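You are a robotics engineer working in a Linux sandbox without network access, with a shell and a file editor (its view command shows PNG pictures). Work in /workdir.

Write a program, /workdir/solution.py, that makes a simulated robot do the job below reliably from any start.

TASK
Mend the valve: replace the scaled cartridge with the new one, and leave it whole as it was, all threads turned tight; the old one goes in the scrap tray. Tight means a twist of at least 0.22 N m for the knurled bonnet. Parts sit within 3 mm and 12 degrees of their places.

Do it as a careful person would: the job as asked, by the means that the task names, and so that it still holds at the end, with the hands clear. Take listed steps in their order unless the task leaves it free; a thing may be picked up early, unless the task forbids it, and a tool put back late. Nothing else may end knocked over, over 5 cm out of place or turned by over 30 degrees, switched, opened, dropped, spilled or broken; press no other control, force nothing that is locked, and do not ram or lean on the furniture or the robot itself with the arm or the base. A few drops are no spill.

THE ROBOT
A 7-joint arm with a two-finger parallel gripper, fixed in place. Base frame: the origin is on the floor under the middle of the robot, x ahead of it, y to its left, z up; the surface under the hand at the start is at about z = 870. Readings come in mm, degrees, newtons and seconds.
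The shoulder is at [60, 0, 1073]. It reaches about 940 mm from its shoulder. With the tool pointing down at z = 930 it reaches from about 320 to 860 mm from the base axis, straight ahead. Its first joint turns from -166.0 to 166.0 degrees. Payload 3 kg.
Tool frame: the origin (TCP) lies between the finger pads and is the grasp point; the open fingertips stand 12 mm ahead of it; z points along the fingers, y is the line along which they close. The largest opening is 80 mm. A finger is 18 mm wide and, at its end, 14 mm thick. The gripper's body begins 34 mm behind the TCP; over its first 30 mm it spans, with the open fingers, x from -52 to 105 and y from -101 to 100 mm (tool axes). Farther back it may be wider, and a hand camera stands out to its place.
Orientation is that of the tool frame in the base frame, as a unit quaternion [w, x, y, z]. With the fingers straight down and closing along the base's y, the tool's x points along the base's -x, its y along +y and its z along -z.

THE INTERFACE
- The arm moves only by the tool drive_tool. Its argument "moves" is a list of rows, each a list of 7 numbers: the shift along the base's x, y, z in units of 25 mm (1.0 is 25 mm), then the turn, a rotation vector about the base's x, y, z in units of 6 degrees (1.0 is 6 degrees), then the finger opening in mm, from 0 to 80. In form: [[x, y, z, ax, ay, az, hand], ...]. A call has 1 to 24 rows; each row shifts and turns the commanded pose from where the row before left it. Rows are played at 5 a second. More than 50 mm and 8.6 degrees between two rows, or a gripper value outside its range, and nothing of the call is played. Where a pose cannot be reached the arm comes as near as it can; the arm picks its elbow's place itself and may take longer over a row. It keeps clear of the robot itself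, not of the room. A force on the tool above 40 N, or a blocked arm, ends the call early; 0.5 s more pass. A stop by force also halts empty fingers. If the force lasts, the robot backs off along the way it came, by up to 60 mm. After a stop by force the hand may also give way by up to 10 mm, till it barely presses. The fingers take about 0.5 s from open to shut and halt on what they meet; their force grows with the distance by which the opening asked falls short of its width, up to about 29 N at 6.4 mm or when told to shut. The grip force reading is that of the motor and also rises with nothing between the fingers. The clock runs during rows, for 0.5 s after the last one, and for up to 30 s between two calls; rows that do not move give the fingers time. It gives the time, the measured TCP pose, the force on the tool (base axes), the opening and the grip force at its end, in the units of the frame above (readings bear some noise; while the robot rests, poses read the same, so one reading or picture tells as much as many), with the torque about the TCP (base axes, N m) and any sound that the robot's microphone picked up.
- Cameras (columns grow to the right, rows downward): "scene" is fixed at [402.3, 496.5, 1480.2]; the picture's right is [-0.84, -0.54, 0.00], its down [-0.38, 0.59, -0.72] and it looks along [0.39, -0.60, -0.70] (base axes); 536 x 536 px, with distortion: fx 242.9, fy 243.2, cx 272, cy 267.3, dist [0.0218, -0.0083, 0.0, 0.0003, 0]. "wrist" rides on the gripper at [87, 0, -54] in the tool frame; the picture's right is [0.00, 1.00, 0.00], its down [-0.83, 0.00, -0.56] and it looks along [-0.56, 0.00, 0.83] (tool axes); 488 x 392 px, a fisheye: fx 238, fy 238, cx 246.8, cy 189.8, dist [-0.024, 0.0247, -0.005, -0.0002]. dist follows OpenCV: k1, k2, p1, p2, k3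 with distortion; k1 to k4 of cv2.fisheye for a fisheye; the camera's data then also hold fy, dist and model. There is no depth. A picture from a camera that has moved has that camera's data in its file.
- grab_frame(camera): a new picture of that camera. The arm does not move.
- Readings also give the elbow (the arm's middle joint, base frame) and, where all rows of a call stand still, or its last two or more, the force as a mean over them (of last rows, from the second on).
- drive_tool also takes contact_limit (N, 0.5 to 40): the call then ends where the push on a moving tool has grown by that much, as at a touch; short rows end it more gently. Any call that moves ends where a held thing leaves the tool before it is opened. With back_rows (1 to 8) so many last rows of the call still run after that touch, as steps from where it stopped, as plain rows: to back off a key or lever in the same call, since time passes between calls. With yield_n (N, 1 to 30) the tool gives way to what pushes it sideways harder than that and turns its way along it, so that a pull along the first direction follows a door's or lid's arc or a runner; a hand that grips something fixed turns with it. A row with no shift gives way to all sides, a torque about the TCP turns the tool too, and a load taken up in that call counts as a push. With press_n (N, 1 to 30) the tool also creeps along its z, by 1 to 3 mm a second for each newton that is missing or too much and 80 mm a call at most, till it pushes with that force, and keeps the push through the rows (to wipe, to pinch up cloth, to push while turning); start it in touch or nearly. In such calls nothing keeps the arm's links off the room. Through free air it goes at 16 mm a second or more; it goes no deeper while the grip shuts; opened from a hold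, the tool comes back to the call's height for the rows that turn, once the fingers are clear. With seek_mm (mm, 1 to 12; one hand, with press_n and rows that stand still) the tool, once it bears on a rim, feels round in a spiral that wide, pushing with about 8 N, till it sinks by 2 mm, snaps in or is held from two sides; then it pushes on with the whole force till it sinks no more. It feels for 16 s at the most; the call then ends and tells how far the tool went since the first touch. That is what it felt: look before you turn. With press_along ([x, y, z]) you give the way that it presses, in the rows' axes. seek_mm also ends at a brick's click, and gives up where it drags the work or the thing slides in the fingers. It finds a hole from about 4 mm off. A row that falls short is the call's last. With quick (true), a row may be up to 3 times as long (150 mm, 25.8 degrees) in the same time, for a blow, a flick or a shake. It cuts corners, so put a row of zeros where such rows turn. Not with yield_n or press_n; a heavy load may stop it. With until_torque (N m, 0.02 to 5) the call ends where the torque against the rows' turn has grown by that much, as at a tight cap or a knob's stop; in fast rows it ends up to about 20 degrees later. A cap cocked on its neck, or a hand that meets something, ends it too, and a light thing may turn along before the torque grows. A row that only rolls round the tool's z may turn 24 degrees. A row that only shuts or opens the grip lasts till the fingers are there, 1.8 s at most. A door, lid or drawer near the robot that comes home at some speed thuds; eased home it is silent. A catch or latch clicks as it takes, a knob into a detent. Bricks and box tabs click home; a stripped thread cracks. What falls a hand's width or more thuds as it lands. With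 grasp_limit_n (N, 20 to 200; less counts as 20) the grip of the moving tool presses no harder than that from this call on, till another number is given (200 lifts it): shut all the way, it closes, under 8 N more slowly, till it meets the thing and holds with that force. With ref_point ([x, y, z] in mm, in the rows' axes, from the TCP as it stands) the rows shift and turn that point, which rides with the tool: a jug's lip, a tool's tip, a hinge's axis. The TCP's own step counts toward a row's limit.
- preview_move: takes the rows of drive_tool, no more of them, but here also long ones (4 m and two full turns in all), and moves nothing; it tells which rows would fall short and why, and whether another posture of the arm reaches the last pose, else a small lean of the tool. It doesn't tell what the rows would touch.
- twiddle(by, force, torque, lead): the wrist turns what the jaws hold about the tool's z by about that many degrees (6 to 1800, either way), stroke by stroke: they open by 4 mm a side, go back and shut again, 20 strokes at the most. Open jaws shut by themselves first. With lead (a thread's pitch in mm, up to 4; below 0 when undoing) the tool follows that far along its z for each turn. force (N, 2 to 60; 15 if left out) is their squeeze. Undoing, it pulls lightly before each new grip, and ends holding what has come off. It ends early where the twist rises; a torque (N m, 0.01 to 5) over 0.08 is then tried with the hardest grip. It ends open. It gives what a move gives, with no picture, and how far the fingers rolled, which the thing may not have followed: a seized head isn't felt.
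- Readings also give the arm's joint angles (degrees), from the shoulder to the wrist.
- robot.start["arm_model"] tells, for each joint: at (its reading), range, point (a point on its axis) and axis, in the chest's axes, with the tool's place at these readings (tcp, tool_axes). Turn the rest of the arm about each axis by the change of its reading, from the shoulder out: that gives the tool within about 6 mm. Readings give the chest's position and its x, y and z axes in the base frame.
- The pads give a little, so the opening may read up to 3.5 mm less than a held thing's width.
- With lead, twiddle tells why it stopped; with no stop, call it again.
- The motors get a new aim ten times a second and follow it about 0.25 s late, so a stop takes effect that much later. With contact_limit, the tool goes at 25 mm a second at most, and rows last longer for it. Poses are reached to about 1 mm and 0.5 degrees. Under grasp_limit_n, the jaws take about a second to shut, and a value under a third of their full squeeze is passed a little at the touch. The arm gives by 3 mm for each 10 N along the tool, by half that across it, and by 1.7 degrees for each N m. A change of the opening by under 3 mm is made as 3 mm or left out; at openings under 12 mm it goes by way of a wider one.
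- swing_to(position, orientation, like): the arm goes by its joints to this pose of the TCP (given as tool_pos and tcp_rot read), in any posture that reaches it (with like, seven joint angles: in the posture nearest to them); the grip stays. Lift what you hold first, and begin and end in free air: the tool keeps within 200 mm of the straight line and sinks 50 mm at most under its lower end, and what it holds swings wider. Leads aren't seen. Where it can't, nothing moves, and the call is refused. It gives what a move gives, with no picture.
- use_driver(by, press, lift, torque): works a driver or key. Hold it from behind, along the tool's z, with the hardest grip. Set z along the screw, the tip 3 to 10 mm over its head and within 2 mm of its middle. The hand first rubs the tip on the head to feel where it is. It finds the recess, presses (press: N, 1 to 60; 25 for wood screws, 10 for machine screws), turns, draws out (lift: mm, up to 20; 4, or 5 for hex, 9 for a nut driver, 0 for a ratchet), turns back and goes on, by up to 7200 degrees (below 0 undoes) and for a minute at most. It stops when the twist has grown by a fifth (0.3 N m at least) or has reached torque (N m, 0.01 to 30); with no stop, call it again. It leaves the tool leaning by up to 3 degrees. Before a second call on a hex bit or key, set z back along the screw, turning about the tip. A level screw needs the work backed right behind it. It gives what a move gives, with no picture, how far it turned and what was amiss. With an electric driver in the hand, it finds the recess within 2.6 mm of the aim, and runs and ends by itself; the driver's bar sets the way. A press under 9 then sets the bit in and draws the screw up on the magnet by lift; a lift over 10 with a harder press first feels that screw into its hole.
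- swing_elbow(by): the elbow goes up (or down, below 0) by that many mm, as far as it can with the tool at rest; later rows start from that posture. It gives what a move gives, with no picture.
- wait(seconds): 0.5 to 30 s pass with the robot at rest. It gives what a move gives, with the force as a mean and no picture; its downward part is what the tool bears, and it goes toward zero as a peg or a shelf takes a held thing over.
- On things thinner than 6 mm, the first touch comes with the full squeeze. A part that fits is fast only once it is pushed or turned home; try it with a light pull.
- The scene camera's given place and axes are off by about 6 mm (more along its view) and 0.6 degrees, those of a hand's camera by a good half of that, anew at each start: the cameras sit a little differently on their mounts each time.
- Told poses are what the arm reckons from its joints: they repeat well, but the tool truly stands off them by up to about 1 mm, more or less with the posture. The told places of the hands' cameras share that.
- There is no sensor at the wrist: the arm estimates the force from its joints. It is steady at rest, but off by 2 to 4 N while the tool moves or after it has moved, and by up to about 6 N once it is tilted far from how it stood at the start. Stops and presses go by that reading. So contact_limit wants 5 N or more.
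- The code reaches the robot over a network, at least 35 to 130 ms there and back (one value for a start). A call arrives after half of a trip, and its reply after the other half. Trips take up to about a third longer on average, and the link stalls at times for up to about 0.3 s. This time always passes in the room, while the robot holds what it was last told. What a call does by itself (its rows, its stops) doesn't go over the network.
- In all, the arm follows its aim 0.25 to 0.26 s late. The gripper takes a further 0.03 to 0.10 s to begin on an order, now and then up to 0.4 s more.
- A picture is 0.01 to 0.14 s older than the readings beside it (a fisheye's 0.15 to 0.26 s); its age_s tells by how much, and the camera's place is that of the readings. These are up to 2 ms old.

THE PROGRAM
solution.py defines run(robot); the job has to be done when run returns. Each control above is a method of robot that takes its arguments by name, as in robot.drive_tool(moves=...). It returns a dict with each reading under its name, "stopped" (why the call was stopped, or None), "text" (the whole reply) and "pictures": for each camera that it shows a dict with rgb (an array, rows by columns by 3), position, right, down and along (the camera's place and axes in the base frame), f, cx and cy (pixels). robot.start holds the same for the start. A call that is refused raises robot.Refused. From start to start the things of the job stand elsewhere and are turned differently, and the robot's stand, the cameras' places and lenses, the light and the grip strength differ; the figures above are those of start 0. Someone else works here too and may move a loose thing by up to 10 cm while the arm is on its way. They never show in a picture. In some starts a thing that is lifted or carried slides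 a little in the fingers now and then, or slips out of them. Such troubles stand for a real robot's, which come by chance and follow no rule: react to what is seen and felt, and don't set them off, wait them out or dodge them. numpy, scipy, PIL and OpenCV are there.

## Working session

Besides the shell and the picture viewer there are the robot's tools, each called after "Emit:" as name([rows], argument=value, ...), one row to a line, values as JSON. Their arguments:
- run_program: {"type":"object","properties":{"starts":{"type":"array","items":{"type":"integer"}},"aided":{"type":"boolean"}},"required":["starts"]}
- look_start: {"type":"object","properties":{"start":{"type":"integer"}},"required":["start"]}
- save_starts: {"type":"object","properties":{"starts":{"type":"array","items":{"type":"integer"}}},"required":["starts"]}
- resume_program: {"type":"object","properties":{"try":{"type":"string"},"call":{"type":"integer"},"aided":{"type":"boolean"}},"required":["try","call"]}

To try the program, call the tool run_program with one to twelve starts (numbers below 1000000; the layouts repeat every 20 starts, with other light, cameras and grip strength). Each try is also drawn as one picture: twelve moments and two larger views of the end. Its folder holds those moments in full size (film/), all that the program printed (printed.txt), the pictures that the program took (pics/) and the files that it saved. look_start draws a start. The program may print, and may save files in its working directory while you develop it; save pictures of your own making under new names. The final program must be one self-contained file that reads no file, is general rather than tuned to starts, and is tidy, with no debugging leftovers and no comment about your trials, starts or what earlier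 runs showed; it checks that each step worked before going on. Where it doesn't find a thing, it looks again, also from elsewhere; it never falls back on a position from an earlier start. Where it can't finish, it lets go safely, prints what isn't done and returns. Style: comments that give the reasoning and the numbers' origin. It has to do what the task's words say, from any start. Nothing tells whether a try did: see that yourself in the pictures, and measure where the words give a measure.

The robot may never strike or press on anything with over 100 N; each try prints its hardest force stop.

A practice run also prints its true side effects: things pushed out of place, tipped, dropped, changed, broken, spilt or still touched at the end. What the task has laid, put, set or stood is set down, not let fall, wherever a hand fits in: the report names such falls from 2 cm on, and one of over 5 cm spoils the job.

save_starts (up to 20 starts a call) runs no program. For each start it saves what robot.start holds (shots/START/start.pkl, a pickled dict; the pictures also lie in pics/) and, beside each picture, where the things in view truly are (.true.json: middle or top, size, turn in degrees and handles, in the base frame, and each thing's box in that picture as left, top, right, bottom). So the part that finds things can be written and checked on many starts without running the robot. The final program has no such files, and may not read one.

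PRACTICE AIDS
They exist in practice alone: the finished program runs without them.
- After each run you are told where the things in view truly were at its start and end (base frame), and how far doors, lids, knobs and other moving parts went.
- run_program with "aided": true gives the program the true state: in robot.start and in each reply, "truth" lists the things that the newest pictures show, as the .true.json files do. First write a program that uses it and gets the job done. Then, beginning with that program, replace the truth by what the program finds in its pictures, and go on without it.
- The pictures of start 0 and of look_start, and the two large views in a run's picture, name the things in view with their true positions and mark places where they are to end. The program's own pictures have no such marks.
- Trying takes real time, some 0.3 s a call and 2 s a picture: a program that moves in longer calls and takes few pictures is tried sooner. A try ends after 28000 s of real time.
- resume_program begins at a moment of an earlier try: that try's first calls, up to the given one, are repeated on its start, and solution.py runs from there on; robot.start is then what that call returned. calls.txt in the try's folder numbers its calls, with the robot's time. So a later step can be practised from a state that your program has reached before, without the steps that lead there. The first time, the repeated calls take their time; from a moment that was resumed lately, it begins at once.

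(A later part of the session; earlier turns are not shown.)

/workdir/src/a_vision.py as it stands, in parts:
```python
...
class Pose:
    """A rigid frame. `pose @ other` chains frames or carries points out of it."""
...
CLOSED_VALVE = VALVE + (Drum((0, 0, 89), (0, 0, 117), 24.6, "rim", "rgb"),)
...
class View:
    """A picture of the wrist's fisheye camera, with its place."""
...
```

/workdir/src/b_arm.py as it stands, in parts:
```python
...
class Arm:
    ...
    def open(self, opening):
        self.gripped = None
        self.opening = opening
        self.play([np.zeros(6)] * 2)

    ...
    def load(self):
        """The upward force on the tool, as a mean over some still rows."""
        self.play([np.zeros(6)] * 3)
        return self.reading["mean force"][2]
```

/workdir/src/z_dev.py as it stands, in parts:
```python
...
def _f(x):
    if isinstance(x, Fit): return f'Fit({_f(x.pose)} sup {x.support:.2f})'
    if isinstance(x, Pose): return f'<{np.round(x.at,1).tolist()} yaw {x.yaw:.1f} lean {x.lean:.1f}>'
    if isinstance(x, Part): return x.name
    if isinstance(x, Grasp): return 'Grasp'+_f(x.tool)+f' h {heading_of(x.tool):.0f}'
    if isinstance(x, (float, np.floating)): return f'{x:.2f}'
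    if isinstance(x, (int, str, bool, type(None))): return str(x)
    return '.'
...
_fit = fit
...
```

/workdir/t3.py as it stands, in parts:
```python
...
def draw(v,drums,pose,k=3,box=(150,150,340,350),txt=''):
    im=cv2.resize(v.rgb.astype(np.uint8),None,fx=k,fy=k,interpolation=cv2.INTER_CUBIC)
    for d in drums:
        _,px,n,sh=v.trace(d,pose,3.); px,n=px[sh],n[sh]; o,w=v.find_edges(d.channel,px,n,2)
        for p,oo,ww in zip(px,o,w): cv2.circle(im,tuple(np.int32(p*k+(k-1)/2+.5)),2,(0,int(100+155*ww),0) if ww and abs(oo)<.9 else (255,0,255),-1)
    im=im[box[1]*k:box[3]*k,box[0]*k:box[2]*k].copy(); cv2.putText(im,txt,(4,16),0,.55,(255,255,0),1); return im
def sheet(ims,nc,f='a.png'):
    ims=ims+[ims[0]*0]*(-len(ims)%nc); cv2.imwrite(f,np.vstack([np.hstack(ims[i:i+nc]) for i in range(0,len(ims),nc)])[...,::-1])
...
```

```bash
cd /workdir && awk '/>> screw_down/,/<< screw_down/' runs/014_start9/log.txt | sed -E 's/ S\[.*N\[[^ ]*//' | cut -c1-200 | tail -75
```

```text
#173 t265.8 1r  [553.8, 174.8, 980.9] h170.1 l0.1 F [-1.8, -0.2, 1.1] Mz 0.04 w 50.2 K[554,175,976]68/0 V[554,175,920]-90 
#174 t269.0 9r until [554.0, 175.0, 979.8] h-29.3 l0.1 F [-0.2, -0.5, 0.6] Mz 0.09 w 50.2 K[554,175,975]-132/0 V[554,175,920]-90 
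#175 t270.2 2r  [554.0, 175.0, 979.8] h-29.3 l0.1 F [-0.8, -1.0, -0.1] Mz 0.1 w 66.2 K[554,175,975]-132/0 V[554,175,920]-90 
#176 t272.6 9r  [553.9, 174.5, 979.8] h170.7 l0.2 F [-0.3, -0.7, 1.0] Mz 0.1 w 66.2 K[554,175,975]-132/0 V[554,175,920]-90 
#177 t273.4 1r  [553.6, 175.1, 978.8] h170.2 l0.1 F [-1.4, -0.6, 0.8] Mz 0.07 w 66.2 K[554,175,975]-132/0 V[554,175,920]-90 
#178 t275.1 2r  [553.5, 175.0, 978.8] h170.2 l0.1 F [-1.3, -0.6, 1.0] Mz 0.09 w 50.3 K[554,175,975]-132/0 V[554,175,920]-90 
#179 t275.9 1r  [553.5, 175.0, 978.8] h170.2 l0.1 F [-0.5, 0.1, 1.8] Mz 0.12 w 50.3 K[554,175,975]-132/0 V[554,175,920]-90 
#180 t279.1 9r until [554.0, 174.6, 977.9] h-29.3 l0.1 F [-2.2, -2.0, -0.5] Mz 0.25 w 50.3 K[554,175,974]29/0 V[554,175,920]-90 
#181 t280.3 2r  [553.9, 174.7, 977.9] h-29.2 l0.1 F [-1.0, -1.0, -0.7] Mz 0.25 w 66.3 K[554,175,974]29/0 V[554,175,920]-90 
#182 t282.7 9r  [553.9, 175.1, 978.4] h170.6 l0.1 F [-1.0, 0.4, 0.8] Mz 0.08 w 66.3 K[554,175,974]29/0 V[554,175,920]-90 
#183 t283.5 1r  [553.9, 175.1, 978.4] h168.1 l0.1 F [-1.7, -0.3, -0.3] Mz 0.15 w 66.3 K[554,175,974]29/0 V[554,175,920]-90 
#184 t284.3 1r  [553.9, 175.1, 978.4] h166.2 l0.1 F [-1.8, -0.7, 0.7] Mz 0.23 w 66.3 K[554,175,974]29/0 V[554,175,920]-90 
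#185 t285.1 1r  [553.9, 175.3, 978.3] h164.3 l0.1 F [-1.6, -0.6, -0.1] Mz 0.2 w 66.3 K[554,175,974]29/0 V[554,175,920]-90 
#186 t285.9 1r  [553.9, 175.3, 978.3] h161.9 l0.1 F [0.3, -1.4, -1.4] Mz 0.13 w 66.3 K[554,175,974]29/0 V[554,175,920]-90 
#187 t286.7 1r  [553.9, 175.3, 978.3] h160.2 l0.1 F [-2.8, -1.1, -1.8] Mz 0.27 w 66.3 K[554,175,974]29/0 V[554,175,920]-90 
#188 t287.5 1r  [553.9, 175.3, 978.4] h158.3 l0.1 F [-0.2, -1.7, -0.3] Mz 0.24 w 66.3 K[554,175,974]29/0 V[554,175,920]-90 
#189 t288.3 1r  [553.9, 175.3, 978.4] h156.3 l0.1 F [-0.4, -0.9, -2.4] Mz 0.15 w 66.3 K[554,175,974]29/0 V[554,175,920]-90 
#190 t289.1 1r  [553.9, 175.3, 978.4] h154.3 l0.1 F [-1.4, -1.3, -0.8] Mz -0.01 w 66.3 K[554,175,974]29/0 V[554,175,920]-90 
#191 t290.1 2r  [553.9, 175.3, 978.4] h154.3 l0.1 F [-1.5, -1.3, -0.9] Mz -0.01 w 66.3 K[554,175,974]29/0 V[554,175,920]-90 
#192 t290.9 1r  [553.9, 175.3, 978.4] h154.3 l0.1 F [-1.5, -1.3, -0.8] Mz -0.01 w 66.3 K[554,175,974]29/0 V[554,175,920]-90 
#193 t291.7 1r  [553.9, 175.3, 978.4] h154.3 l0.1 F [-1.7, -1.2, -0.8] Mz -0.01 w 66.3 K[554,175,974]29/0 V[554,175,920]-90 
#194 t292.9 2r  [553.9, 175.2, 978.4] h154.3 l0.1 F [-0.9, -1.3, -0.8] Mz -0.05 w 50.2 K[554,175,974]29/0 V[554,175,920]-90 
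#195 t293.7 1r  [553.9, 175.2, 978.4] h154.3 l0.1 F [-4.9, -3.0, 10.6] Mz -0.08 w 50.2 K[554,175,974]29/0 V[554,175,920]-90 
#196 t294.5 1r  [553.9, 175.2, 978.4] h152.2 l0.2 F [-4.9, -1.4, 9.4] Mz -0.01 w 50.2 K[554,175,974]27/0 V[554,175,920]-90 
#197 t295.3 1r  [553.9, 175.1, 978.4] h150.3 l0.2 F [-1.7, -0.8, 8.3] Mz 0.13 w 50.2 K[554,175,974]25/0 V[554,175,920]-90 
#198 t296.1 1r  [553.9, 175.1, 978.3] h148.1 l0.2 F [-3.4, -0.2, 7.5] Mz 0.09 w 50.2 K[554,175,974]23/0 V[554,175,920]-90 
#199 t296.9 1r  [553.9, 175.1, 978.3] h146.2 l0.3 F [-6.7, -2.2, 10.6] Mz 0.05 w 50.2 K[554,175,974]21/0 V[554,175,920]-90 
#200 t297.7 1r  [553.9, 175.1, 978.3] h144.4 l0.4 F [-4.9, 0.0, 10.5] Mz 0.09 w 50.2 K[554,175,974]19/0 V[554,175,920]-90 
#201 t298.5 1r  [553.9, 175.1, 978.3] h142.2 l0.4 F [-4.2, -1.0, 11.4] Mz 0.07 w 50.2 K[554,175,974]17/0 V[554,175,920]-90 
#202 t299.3 1r  [553.9, 175.1, 978.3] h140.4 l0.4 F [-4.2, -1.0, 9.0] Mz 0.16 w 50.2 K[554,175,974]15/0 V[554,175,920]-90 
#203 t300.1 1r  [553.9, 175.1, 978.3] h138.3 l0.4 F [-5.8, -1.7, 10.8] Mz 0.08 w 50.2 K[554,175,974]13/0 V[554,175,920]-90 
#204 t301.0 1r  [553.9, 175.1, 978.2] h136.4 l0.4 F [-5.0, -0.3, 10.9] Mz 0.03 w 50.2 K[554,175,974]12/0 V[554,175,920]-90 
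#205 t301.8 1r  [553.9, 175.1, 978.2] h134.5 l0.4 F [-5.1, -1.8, 10.3] Mz -0.03 w 50.2 K[554,175,974]10/0 V[554,175,920]-90 
#206 t302.6 1r  [553.9, 175.1, 978.2] h132.4 l0.3 F [-5.4, -2.5, 12.3] Mz -0.04 w 50.2 K[554,175,974]8/0 V[554,175,920]-90 
#207 t303.4 1r  [554.0, 175.1, 978.2] h130.4 l0.3 F [-6.7, -2.6, 10.9] Mz -0.07 w 50.2 K[554,175,974]6/0 V[554,175,920]-90 
#208 t304.2 1r  [554.0, 175.1, 978.2] h128.4 l0.3 F [-2.4, -0.8, 10.1] Mz -0.05 w 50.2 K[554,175,974]4/0 V[554,175,920]-90 
#209 t305.0 1r  [554.0, 175.1, 978.1] h126.4 l0.3 F [-3.2, -0.8, 7.6] Mz 0.16 w 50.2 K[554,175,974]2/0 V[554,175,920]-90 
#210 t305.8 1r  [554.0, 175.1, 978.1] h124.5 l0.3 F [-2.5, -2.0, 5.6] Mz 0.04 w 50.1 K[554,175,974]0/0 V[554,175,920]-90 
#211 t306.6 1r  [554.0, 175.1, 978.1] h122.4 l0.3 F [-2.6, -0.5, 5.2] Mz 0.02 w 50.1 K[554,175,974]-2/0 V[554,175,920]-90 
#212 t307.3 1r  [554.0, 175.1, 978.1] h120.3 l0.3 F [-4.1, -0.6, 8.1] Mz 0.13 w 50.1 K[554,175,974]-4/0 V[554,175,920]-90 
#213 t308.1 1r  [554.0, 175.1, 978.1] h118.5 l0.3 F [-3.1, -0.6, 9.1] Mz 0.19 w 50.1 K[554,175,974]-6/0 V[554,175,920]-90 
#214 t308.9 1r  [553.9, 175.1, 978.0] h116.4 l0.3 F [-1.4, -2.4, 5.0] Mz 0.25 w 50.1 K[554,175,974]-8/0 V[554,175,920]-90 
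#215 t309.7 1r  [553.9, 175.1, 978.0] h114.2 l0.3 F [0.2, -0.9, 6.5] Mz 0.22 w 50.1 K[554,175,974]-10/0 V[554,175,920]-90 
#216 t310.6 1r  [553.9, 175.1, 978.0] h112.2 l0.3 F [0.4, -2.9, 6.8] Mz 0.22 w 50.1 K[554,175,974]-12/0 V[554,175,920]-90 
#217 t311.4 1r  [554.0, 175.1, 978.0] h110.2 l0.3 F [-4.8, -2.4, 10.3] Mz 0.18 w 50.1 K[554,175,974]-14/0 V[554,175,920]-90 
#218 t312.2 1r  [553.9, 175.1, 977.9] h108.4 l0.3 F [-6.0, -1.7, 9.9] Mz 0.16 w 50.1 K[554,175,974]-16/0 V[554,175,920]-90 
#219 t313.0 1r  [553.9, 175.1, 977.9] h106.3 l0.3 F [-2.6, -3.4, 5.2] Mz 0.12 w 50.1 K[554,175,973]-18/0 V[554,175,920]-90 
#220 t313.8 1r  [554.0, 175.1, 977.9] h104.4 l0.3 F [-6.2, -2.6, 10.6] Mz 0.04 w 50.1 K[554,175,973]-20/0 V[554,175,920]-90 
#221 t314.6 1r  [553.9, 175.1, 977.8] h102.2 l0.3 F [-0.8, -1.3, 5.6] Mz 0.14 w 50.1 K[554,175,973]-22/0 V[554,175,920]-90 
#222 t315.4 1r  [554.0, 175.1, 977.8] h100.4 l0.3 F [-5.4, -2.4, 6.6] Mz 0.03 w 50.1 K[554,175,973]-24/0 V[554,175,920]-90 
#223 t316.2 1r  [553.9, 175.1, 977.8] h98.2 l0.3 F [-1.1, -0.5, 5.0] Mz 0.06 w 50.1 K[554,175,973]-26/0 V[554,175,920]-90 
#224 t317.0 1r  [554.0, 175.1, 977.8] h96.5 l0.3 F [-1.4, -1.6, 8.8] Mz 0.16 w 50.1 K[554,175,973]-28/0 V[554,175,920]-90 
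#225 t318.0 1r  [554.0, 175.2, 977.9] h94.1 l0.3 F [-3.4, -1.1, 5.3] Mz 0.06 w 50.1 K[554,175,973]-30/0 V[554,175,920]-90 
#226 t318.8 1r  [554.0, 175.2, 977.9] h92.3 l0.3 F [-2.7, -2.2, 7.6] Mz 0.09 w 50.1 K[554,175,973]-32/0 V[554,175,920]-90 
#227 t319.6 1r  [554.0, 175.2, 977.9] h90.2 l0.2 F [-4.7, -1.7, 7.4] Mz 0.2 w 50.1 K[554,175,973]-34/0 V[554,175,920]-90 
#228 t320.4 1r  [554.0, 175.2, 977.8] h88.2 l0.3 F [-1.3, 0.1, 4.7] Mz 0.12 w 50.1 K[554,175,973]-36/0 V[554,175,920]-90 
#229 t321.2 1r  [554.0, 175.2, 977.8] h86.1 l0.3 F [-6.2, -1.4, 7.0] Mz 0.13 w 50.1 K[554,175,973]-38/0 V[554,175,920]-90 
#230 t322.0 1r  [554.0, 175.2, 977.7] h84.2 l0.3 F [-0.9, -1.3, 5.6] Mz 0.03 w 50.1 K[554,175,973]-40/0 V[554,175,920]-90 
#231 t322.8 1r  [554.0, 175.2, 977.7] h82.3 l0.3 F [-2.4, -0.4, 6.9] Mz 0.04 w 50.1 K[554,175,973]-42/0 V[554,175,920]-90 
#232 t323.6 1r  [554.0, 175.2, 977.7] h80.5 l0.3 F [-6.2, -2.3, 8.4] Mz 0.04 w 50.1 K[554,175,973]-44/0 V[554,175,920]-90 
#233 t324.4 1r  [554.0, 175.2, 977.7] h78.6 l0.2 F [-5.0, -1.6, 6.4] Mz 0.08 w 50.1 K[554,175,973]-46/0 V[554,175,920]-90 
#234 t325.2 1r  [554.0, 175.2, 977.6] h76.2 l0.3 F [-5.4, -0.9, 7.6] Mz -0.02 w 50.1 K[554,175,973]-48/0 V[554,175,920]-90 
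#235 t326.0 1r  [554.0, 175.2, 977.6] h74.5 l0.3 F [-1.8, -0.6, 7.2] Mz 0.05 w 50.1 K[554,175,973]-50/0 V[554,175,920]-90 
#236 t326.8 1r  [554.0, 175.2, 977.5] h72.0 l0.3 F [-4.4, -0.3, 9.4] Mz 0.09 w 50.1 K[554,175,973]-52/0 V[554,175,920]-90 
#237 t327.6 1r  [554.0, 175.2, 977.5] h70.2 l0.3 F [-3.9, -0.9, 7.0] Mz -0.03 w 50.1 K[554,175,973]-54/0 V[554,175,920]-90 
#238 t328.4 1r  [554.0, 175.2, 977.5] h68.1 l0.3 F [-6.6, -2.5, 9.1] Mz 0.11 w 50.1 K[554,175,973]-56/0 V[554,175,920]-90 
#239 t329.1 1r  [554.0, 175.2, 977.5] h66.1 l0.3 F [-3.8, -2.1, 8.4] Mz 0.04 w 50.1 K[554,175,973]-58/0 V[554,175,920]-90 
#240 t329.9 1r  [554.0, 175.2, 977.4] h64.2 l0.3 F [-7.5, -2.6, 9.3] Mz 0.05 w 50.1 K[554,175,973]-60/0 V[554,175,920]-90 
#241 t330.8 1r  [554.0, 175.2, 977.4] h62.3 l0.3 F [-3.3, -1.8, 8.6] Mz -0.02 w 50.1 K[554,175,973]-62/0 V[554,175,920]-90 
#242 t331.6 1r  [554.0, 175.2, 977.4] h60.4 l0.3 F [-5.6, -1.3, 9.0] Mz 0.01 w 50.1 K[554,175,973]-64/0 V[554,175,920]-90 
#243 t332.4 1r  [554.0, 175.2, 977.4] h58.4 l0.3 F [-5.8, -2.1, 10.9] Mz 0.13 w 50.1 K[554,175,973]-66/0 V[554,175,920]-90 
#244 t333.9 1r  [553.7, 175.2, 977.4] h58.4 l0.1 F [-3.1, -1.0, 0.1] Mz 0.1 w 50.1 K[554,175,973]-66/0 V[554,175,920]-90 
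#245 t335.9 2r  [553.7, 175.2, 978.3] h58.4 l0.1 F [1.2, 0.3, -0.8] Mz 0.11 w 66.0 K[554,175,973]-66/0 V[554,175,920]-90 
#246 t337.5 5r  [553.8, 175.1, 1059.7] h58.4 l0.1 F [-0.8, -0.5, -1.5] Mz -0.1 w 66.0 K[554,175,973]-66/0 V[554,175,920]-90 
<< screw_down None 
```

```bash
cd /workdir && cat > t4.py <<'E'
from t3 import *
import sys
r=sys.argv[1]; fs=sorted(glob.glob(r+'/*.pkl'))[int(sys.argv[2]):int(sys.argv[2])+4]
ds=[pickle.load(open(f,'rb')) for f in fs]
v0=Pose(*ds[0]['valve']); print(S._f(v0))
vs=[View(d['pic'],Pose()) for d in ds]
f=S._fit(CLOSED_VALVE,v0,vs,(8,8,0,0,0,3),reaches=(12,9,6,4,2,2),mount_spread=(3,3,3,.4,.4,.4))
print(S._f(f),f.correction.at)
ims=[draw(View(d['pic'],f.correction),CLOSED_VALVE,f.pose,k=2,box=(0,0,488,392)) for d in ds]
sheet(ims,2)
E
python3 t4.py runs/014_start10 1
```

```text
<[595.6, 230.0, 870.0] yaw -179.9 lean 0.0>
Fit(<[595.5, 224.7, 870.0] yaw -179.8 lean 0.0> sup 0.46) [ 0.42101807 -3.8494191   6.63240034]
```

```bash
cd /workdir && awk '/>> put_on_bonnet/,/#176 /' runs/014_start9/log.txt | grep '^#' | sed -E 's/ S\[.*N\[[^ ]*//; s/ V\[.*\]-90//' | cut -c1-160 | tail -52; echo; awk '/>> unscrew/,/<< unscrew/' runs/014_start9/log.txt | grep '^#' | sed -E 's/ S\[.*N\[[^ ]*//; s/ V\[.*\]-90//' | cut -c1-160 | awk 'NR<12 || NR%5==0 || NR>46'
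```

```text
#125 PIC 18 K[734,81,923]-59/0
#126 t195.4 6r  [734.9, 80.0, 1032.2] h90.2 l0.4 F [-0.5, -1.0, -1.3] Mz 0.1 w 50.1 K[735,81,1026]-59/0 
#127 t198.0 10r  [554.0, 174.3, 1032.4] h107.6 l0.8 F [1.5, -0.8, -2.2] Mz 0.14 w 50.1 K[554,175,1026]-42/1 
#128 PIC 19 K[554,175,1026]-42/1
#129 t199.1 2r  [554.8, 175.1, 1026.4] h107.5 l1.2 F [-0.5, 0.2, -1.2] Mz 0.25 w 50.1 K[554,176,1020]-42/1 
#130 t200.1 2r  [554.9, 175.1, 1026.5] h107.5 l1.2 F [-0.4, 0.0, -1.2] Mz 0.25 w 50.1 K[554,176,1021]-42/1 
#131 t201.1 2r  [553.5, 175.0, 1025.8] h107.5 l1.2 F [0.5, 0.6, -0.8] Mz 0.12 w 50.1 K[553,176,1020]-42/1 
#132 t206.5 24r conta [553.8, 174.8, 990.3] h107.5 l1.2 F [-2.5, -0.4, -0.4] Mz 0.11 w 50.1 K[554,176,984]-42/1 
#133 t207.8 8r conta [553.8, 174.8, 990.1] h107.5 l1.2 F [-1.0, 0.2, 0.9] Mz 0.12 w 50.1 K[554,176,984]-42/1 stopped in row 3: the force on the tool changed by 
#134 t209.2 8r conta [553.6, 174.7, 989.6] h107.5 l1.2 F [-0.4, -0.6, -0.6] Mz 0.23 w 50.1 K[553,176,984]-42/1 stopped in row 4: the force on the tool changed b
#135 t211.2 7r  [553.7, 174.3, 988.4] h62.8 l1.4 F [1.1, -0.2, -1.5] Mz 0.15 w 50.1 K[554,175,982]-86/1 
#136 t212.3 2r  [553.7, 174.3, 988.5] h62.3 l1.4 F [-0.5, -1.0, -0.6] Mz 0.14 w 66.0 K[555,175,981]-87/0 
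#137 t213.3 2r  [554.2, 175.6, 986.3] h62.3 l0.3 F [-0.6, 0.1, 1.1] Mz 0.1 w 66.0 K[555,175,981]-87/0 
#138 t214.3 2r  [554.3, 175.4, 985.2] h62.3 l0.3 F [-1.7, -0.6, 1.4] Mz 0.14 w 66.0 K[555,175,981]-87/0 
#139 t215.3 2r  [554.3, 175.4, 985.2] h62.3 l0.3 F [-1.6, -0.4, 1.5] Mz 0.13 w 66.0 K[555,175,981]-87/0 
#140 t217.0 5r  [554.2, 175.2, 985.2] h170.7 l0.3 F [-0.5, -0.5, -0.3] Mz 0.05 w 66.0 K[555,175,981]-87/0 
#141 t217.8 1r  [554.2, 175.4, 986.2] h170.4 l0.3 F [-0.6, 0.5, -0.6] Mz 0.03 w 66.0 K[555,175,981]-87/0 
#142 t219.5 2r  [553.5, 174.6, 986.1] h170.4 l0.3 F [0.3, -0.9, -0.2] Mz 0.0 w 50.3 K[554,175,981]-87/0 
#143 t220.3 1r  [553.5, 174.6, 986.1] h170.4 l0.3 F [-0.2, -0.9, 2.3] Mz 0.02 w 50.3 K[554,175,981]-87/0 
#144 t223.3 8r until [554.9, 174.3, 985.0] h-19.5 l0.3 F [1.4, -0.6, 0.2] Mz -0.05 w 50.3 K[554,174,980]83/0 
#145 t224.5 2r  [554.2, 174.8, 984.9] h-19.0 l0.2 F [0.5, -1.0, -1.1] Mz 0.03 w 66.3 K[554,174,980]83/0 
#146 t226.7 8r  [554.5, 175.2, 984.9] h170.4 l0.5 F [0.0, -0.6, -1.2] Mz 0.18 w 66.3 K[554,174,980]83/0 
#147 t227.5 1r  [554.7, 175.0, 984.7] h170.0 l0.6 F [-0.5, -1.5, -1.6] Mz 0.2 w 66.3 K[554,174,980]83/0 
#148 t229.2 2r  [554.7, 174.7, 984.7] h169.9 l0.5 F [2.3, -2.5, -0.7] Mz 0.2 w 51.0 K[554,175,980]84/0 
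#149 t230.0 1r  [554.7, 174.7, 984.7] h169.9 l0.5 F [1.7, -2.9, 1.0] Mz 0.2 w 51.0 K[554,175,980]84/0 
#150 t232.2 8r until [553.5, 174.9, 983.8] h-19.3 l0.5 F [-3.7, 0.6, 0.7] Mz 0.04 w 51.0 K[554,175,979]-105/0 
#151 t233.4 2r  [554.4, 174.6, 983.7] h-19.3 l0.5 F [-1.6, -0.6, 0.7] Mz 0.07 w 65.9 K[554,175,979]-105/0 
#152 t235.6 8r  [554.1, 175.1, 983.7] h170.4 l0.3 F [-1.8, -0.9, 0.9] Mz -0.02 w 65.9 K[554,175,979]-105/0 
#153 t236.5 1r  [554.2, 175.1, 983.7] h170.1 l0.3 F [-1.3, -1.1, 0.3] Mz -0.02 w 65.9 K[554,175,979]-105/0 
#154 t238.2 2r  [554.2, 175.0, 983.7] h170.1 l0.3 F [-1.4, -0.5, 0.1] Mz 0.0 w 50.8 K[554,175,979]-105/0 
#155 t239.0 1r  [554.2, 175.0, 983.7] h170.1 l0.3 F [-2.0, -0.7, 2.7] Mz 0.02 w 50.8 K[554,175,979]-105/0 
#156 t241.2 8r until [553.8, 174.9, 982.5] h-19.0 l0.3 F [0.5, 0.8, -0.2] Mz 0.02 w 50.8 K[554,175,978]65/0 
#157 t242.4 2r  [553.8, 174.9, 982.5] h-19.0 l0.3 F [0.4, 0.2, -0.4] Mz 0.05 w 65.8 K[554,175,978]65/0 
#158 t244.6 8r  [554.0, 174.7, 982.4] h170.2 l0.1 F [-1.5, -0.7, -1.1] Mz 0.04 w 65.8 K[554,175,978]65/0 
#159 t245.4 1r  [554.0, 174.7, 982.5] h170.0 l0.1 F [-1.2, -0.2, -2.3] Mz 0.02 w 65.8 K[554,175,978]65/0 
#160 t246.6 2r  [554.0, 174.8, 982.5] h170.0 l0.1 F [-0.3, 0.1, -1.7] Mz -0.01 w 50.4 K[554,175,978]66/0 
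#161 t247.4 1r  [554.0, 174.8, 982.5] h170.0 l0.1 F [-0.9, -0.2, 0.9] Mz 0.0 w 50.4 K[554,175,978]66/0 
#162 t250.3 8r until [553.5, 174.9, 981.7] h10.8 l0.1 F [0.0, -0.1, 0.3] Mz 0.26 w 50.4 K[554,175,977]-94/0 stopped in row 8: the torque grew by the amount aske
#163 t251.5 2r  [553.6, 174.9, 981.7] h10.8 l0.1 F [0.0, -0.3, 0.1] Mz 0.23 w 66.6 K[554,175,977]-94/0 
#164 t253.5 7r  [554.0, 174.7, 981.6] h170.2 l0.3 F [-0.7, -0.5, -0.4] Mz 0.08 w 66.6 K[554,175,977]-94/0 
#165 t254.3 1r  [553.6, 174.9, 981.8] h169.8 l0.3 F [-0.4, -1.2, 0.5] Mz 0.06 w 66.6 K[554,175,977]-94/0 
#166 t255.5 2r  [553.6, 174.9, 981.8] h169.8 l0.3 F [-0.3, -1.1, 0.3] Mz 0.06 w 50.6 K[554,175,977]-93/0 
#167 t256.3 1r  [553.6, 174.9, 981.8] h169.8 l0.3 F [-0.9, -1.1, 2.8] Mz 0.05 w 50.6 K[554,175,977]-93/0 
#168 t259.1 9r until [553.8, 174.8, 980.7] h-29.2 l0.2 F [-0.3, 0.0, 0.0] Mz -0.02 w 50.6 K[554,175,976]68/0 
#169 t260.1 2r  [553.8, 174.8, 980.8] h-29.2 l0.2 F [-0.5, -0.6, 0.0] Mz 0.01 w 65.7 K[554,175,976]68/0 
#170 t262.5 9r  [553.8, 174.6, 980.7] h170.6 l0.1 F [-1.3, -0.4, -1.2] Mz 0.05 w 65.7 K[554,175,976]68/0 
#171 t263.3 1r  [553.8, 174.8, 980.9] h170.1 l0.1 F [-1.2, 0.1, -1.4] Mz 0.04 w 65.7 K[554,175,976]68/0 
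#172 t265.0 2r  [553.8, 174.8, 980.9] h170.1 l0.1 F [-1.1, 0.2, -1.4] Mz 0.03 w 50.2 K[554,175,976]68/0 
#173 t265.8 1r  [553.8, 174.8, 980.9] h170.1 l0.1 F [-1.8, -0.2, 1.1] Mz 0.04 w 50.2 K[554,175,976]68/0 
#174 t269.0 9r until [554.0, 175.0, 979.8] h-29.3 l0.1 F [-0.2, -0.5, 0.6] Mz 0.09 w 50.2 K[554,175,975]-132/0 
#175 t270.2 2r  [554.0, 175.0, 979.8] h-29.3 l0.1 F [-0.8, -1.0, -0.1] Mz 0.1 w 66.2 K[554,175,975]-132/0 
#176 t272.6 9r  [553.9, 174.5, 979.8] h170.7 l0.2 F [-0.3, -0.7, 1.0] Mz 0.1 w 66.2 K[554,175,975]-132/0 

#14 t18.2 2r  [553.8, 214.8, 1059.2] h90.3 l0.3 F [-0.2, -1.0, -0.5] Mz 0.21 w 66.0 K[555,175,973]-90/0 
#15 t22.4 18r  [554.8, 176.1, 1059.5] h-45.1 l0.1 F [-0.7, 1.3, -1.3] Mz 0.01 w 66.0 K[555,175,973]-90/0 
#16 t23.8 4r  [555.3, 174.7, 1004.8] h-45.0 l0.1 F [0.3, -0.2, -0.3] Mz 0.13 w 66.0 K[555,175,973]-90/0 
#17 t24.8 2r  [554.1, 175.4, 1004.9] h-45.0 l0.1 F [-0.6, -0.3, -0.1] Mz 0.15 w 66.0 K[555,175,973]-90/0 
#18 t25.8 2r  [555.1, 174.8, 1004.9] h-45.0 l0.1 F [-1.1, 1.0, -1.6] Mz 0.13 w 66.0 K[555,175,973]-90/0 
#19 t27.7 7r conta [555.2, 174.8, 979.0] h-45.0 l0.1 F [-1.0, -1.3, 0.6] Mz 0.16 w 66.0 K[555,175,973]-90/0 
#20 t28.9 2r  [555.1, 174.8, 979.0] h-45.0 l0.1 F [-2.1, -2.4, 2.3] Mz 0.04 w 50.7 K[555,175,973]-90/0 
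#21 t29.7 1r  [555.1, 174.8, 978.9] h-45.0 l0.1 F [-5.1, -3.2, 12.8] Mz 0.1 w 50.7 K[555,175,973]-90/0 
#22 t32.9 12r  [555.3, 174.9, 979.0] h-21.1 l0.2 F [-3.4, -1.1, 10.0] Mz 0.13 w 50.7 K[555,175,973]-66/0 
#23 t33.6 1r  [555.3, 174.9, 979.0] h-21.1 l0.2 F [-0.8, -0.3, -0.2] Mz 0.07 w 50.7 K[555,175,973]-66/0 
#24 t35.0 4r  [555.3, 175.0, 979.1] h-5.0 l0.1 F [0.4, -0.4, 1.8] Mz 0.21 w 50.7 K[555,175,973]-50/0 
#28 t38.2 1r  [555.2, 174.5, 978.0] h-44.9 l0.2 F [0.5, 0.1, 0.0] Mz 0.29 w 65.7 K[555,175,973]-50/0 
#33 t47.3 1r  [554.9, 174.8, 979.6] h-45.5 l0.1 F [0.2, 0.0, -2.0] Mz 0.04 w 65.7 K[555,175,974]165/0 
#38 t55.7 1r  [555.1, 174.7, 980.6] h-45.3 l0.1 F [-0.9, 0.0, 0.2] Mz -0.01 w 66.2 K[555,175,976]21/0 
#43 t64.2 1r  [555.2, 174.0, 981.3] h-45.6 l0.1 F [-0.5, -0.4, -0.8] Mz 0.18 w 65.8 K[555,175,977]-124/0 
#48 t72.7 1r  [555.2, 174.4, 983.4] h-45.3 l0.2 F [-0.5, -0.9, -1.8] Mz 0.03 w 65.9 K[555,175,978]92/0 
#53 t81.1 1r  [555.0, 174.9, 983.4] h-45.5 l0.1 F [-0.7, -1.1, -0.5] Mz 0.01 w 65.7 K[555,175,979]-53/0 
#58 t89.6 1r  [555.1, 174.1, 985.1] h-45.4 l0.2 F [-0.7, -0.1, -1.4] Mz 0.1 w 66.3 K[555,175,980]162/0 
#60 t92.0 3r  [555.2, 174.2, 985.1] h-45.4 l0.2 F [-0.8, 0.0, -2.2] Mz 0.11 w 50.6 K[555,175,980]162/0 
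#61 t92.9 1r  [555.2, 174.2, 985.1] h-45.4 l0.3 F [-0.2, 0.1, -6.8] Mz 0.1 w 50.6 K[555,175,980]162/0 
#62 t95.3 9r  [554.6, 174.8, 986.6] h169.2 l0.0 F [-2.7, 1.4, -1.4] Mz -0.04 w 50.8 K[555,175,982]17/0 
#63 t96.5 3r  [555.2, 174.1, 990.2] h168.9 l0.1 F [0.4, -0.8, -2.0] Mz -0.16 w 50.8 K[556,174,986]17/0 
#64 t97.7 3r  [555.1, 174.3, 990.1] h168.7 l0.1 F [0.8, -1.2, -2.0] Mz -0.17 w 50.8 K[556,174,985]17/0 
```

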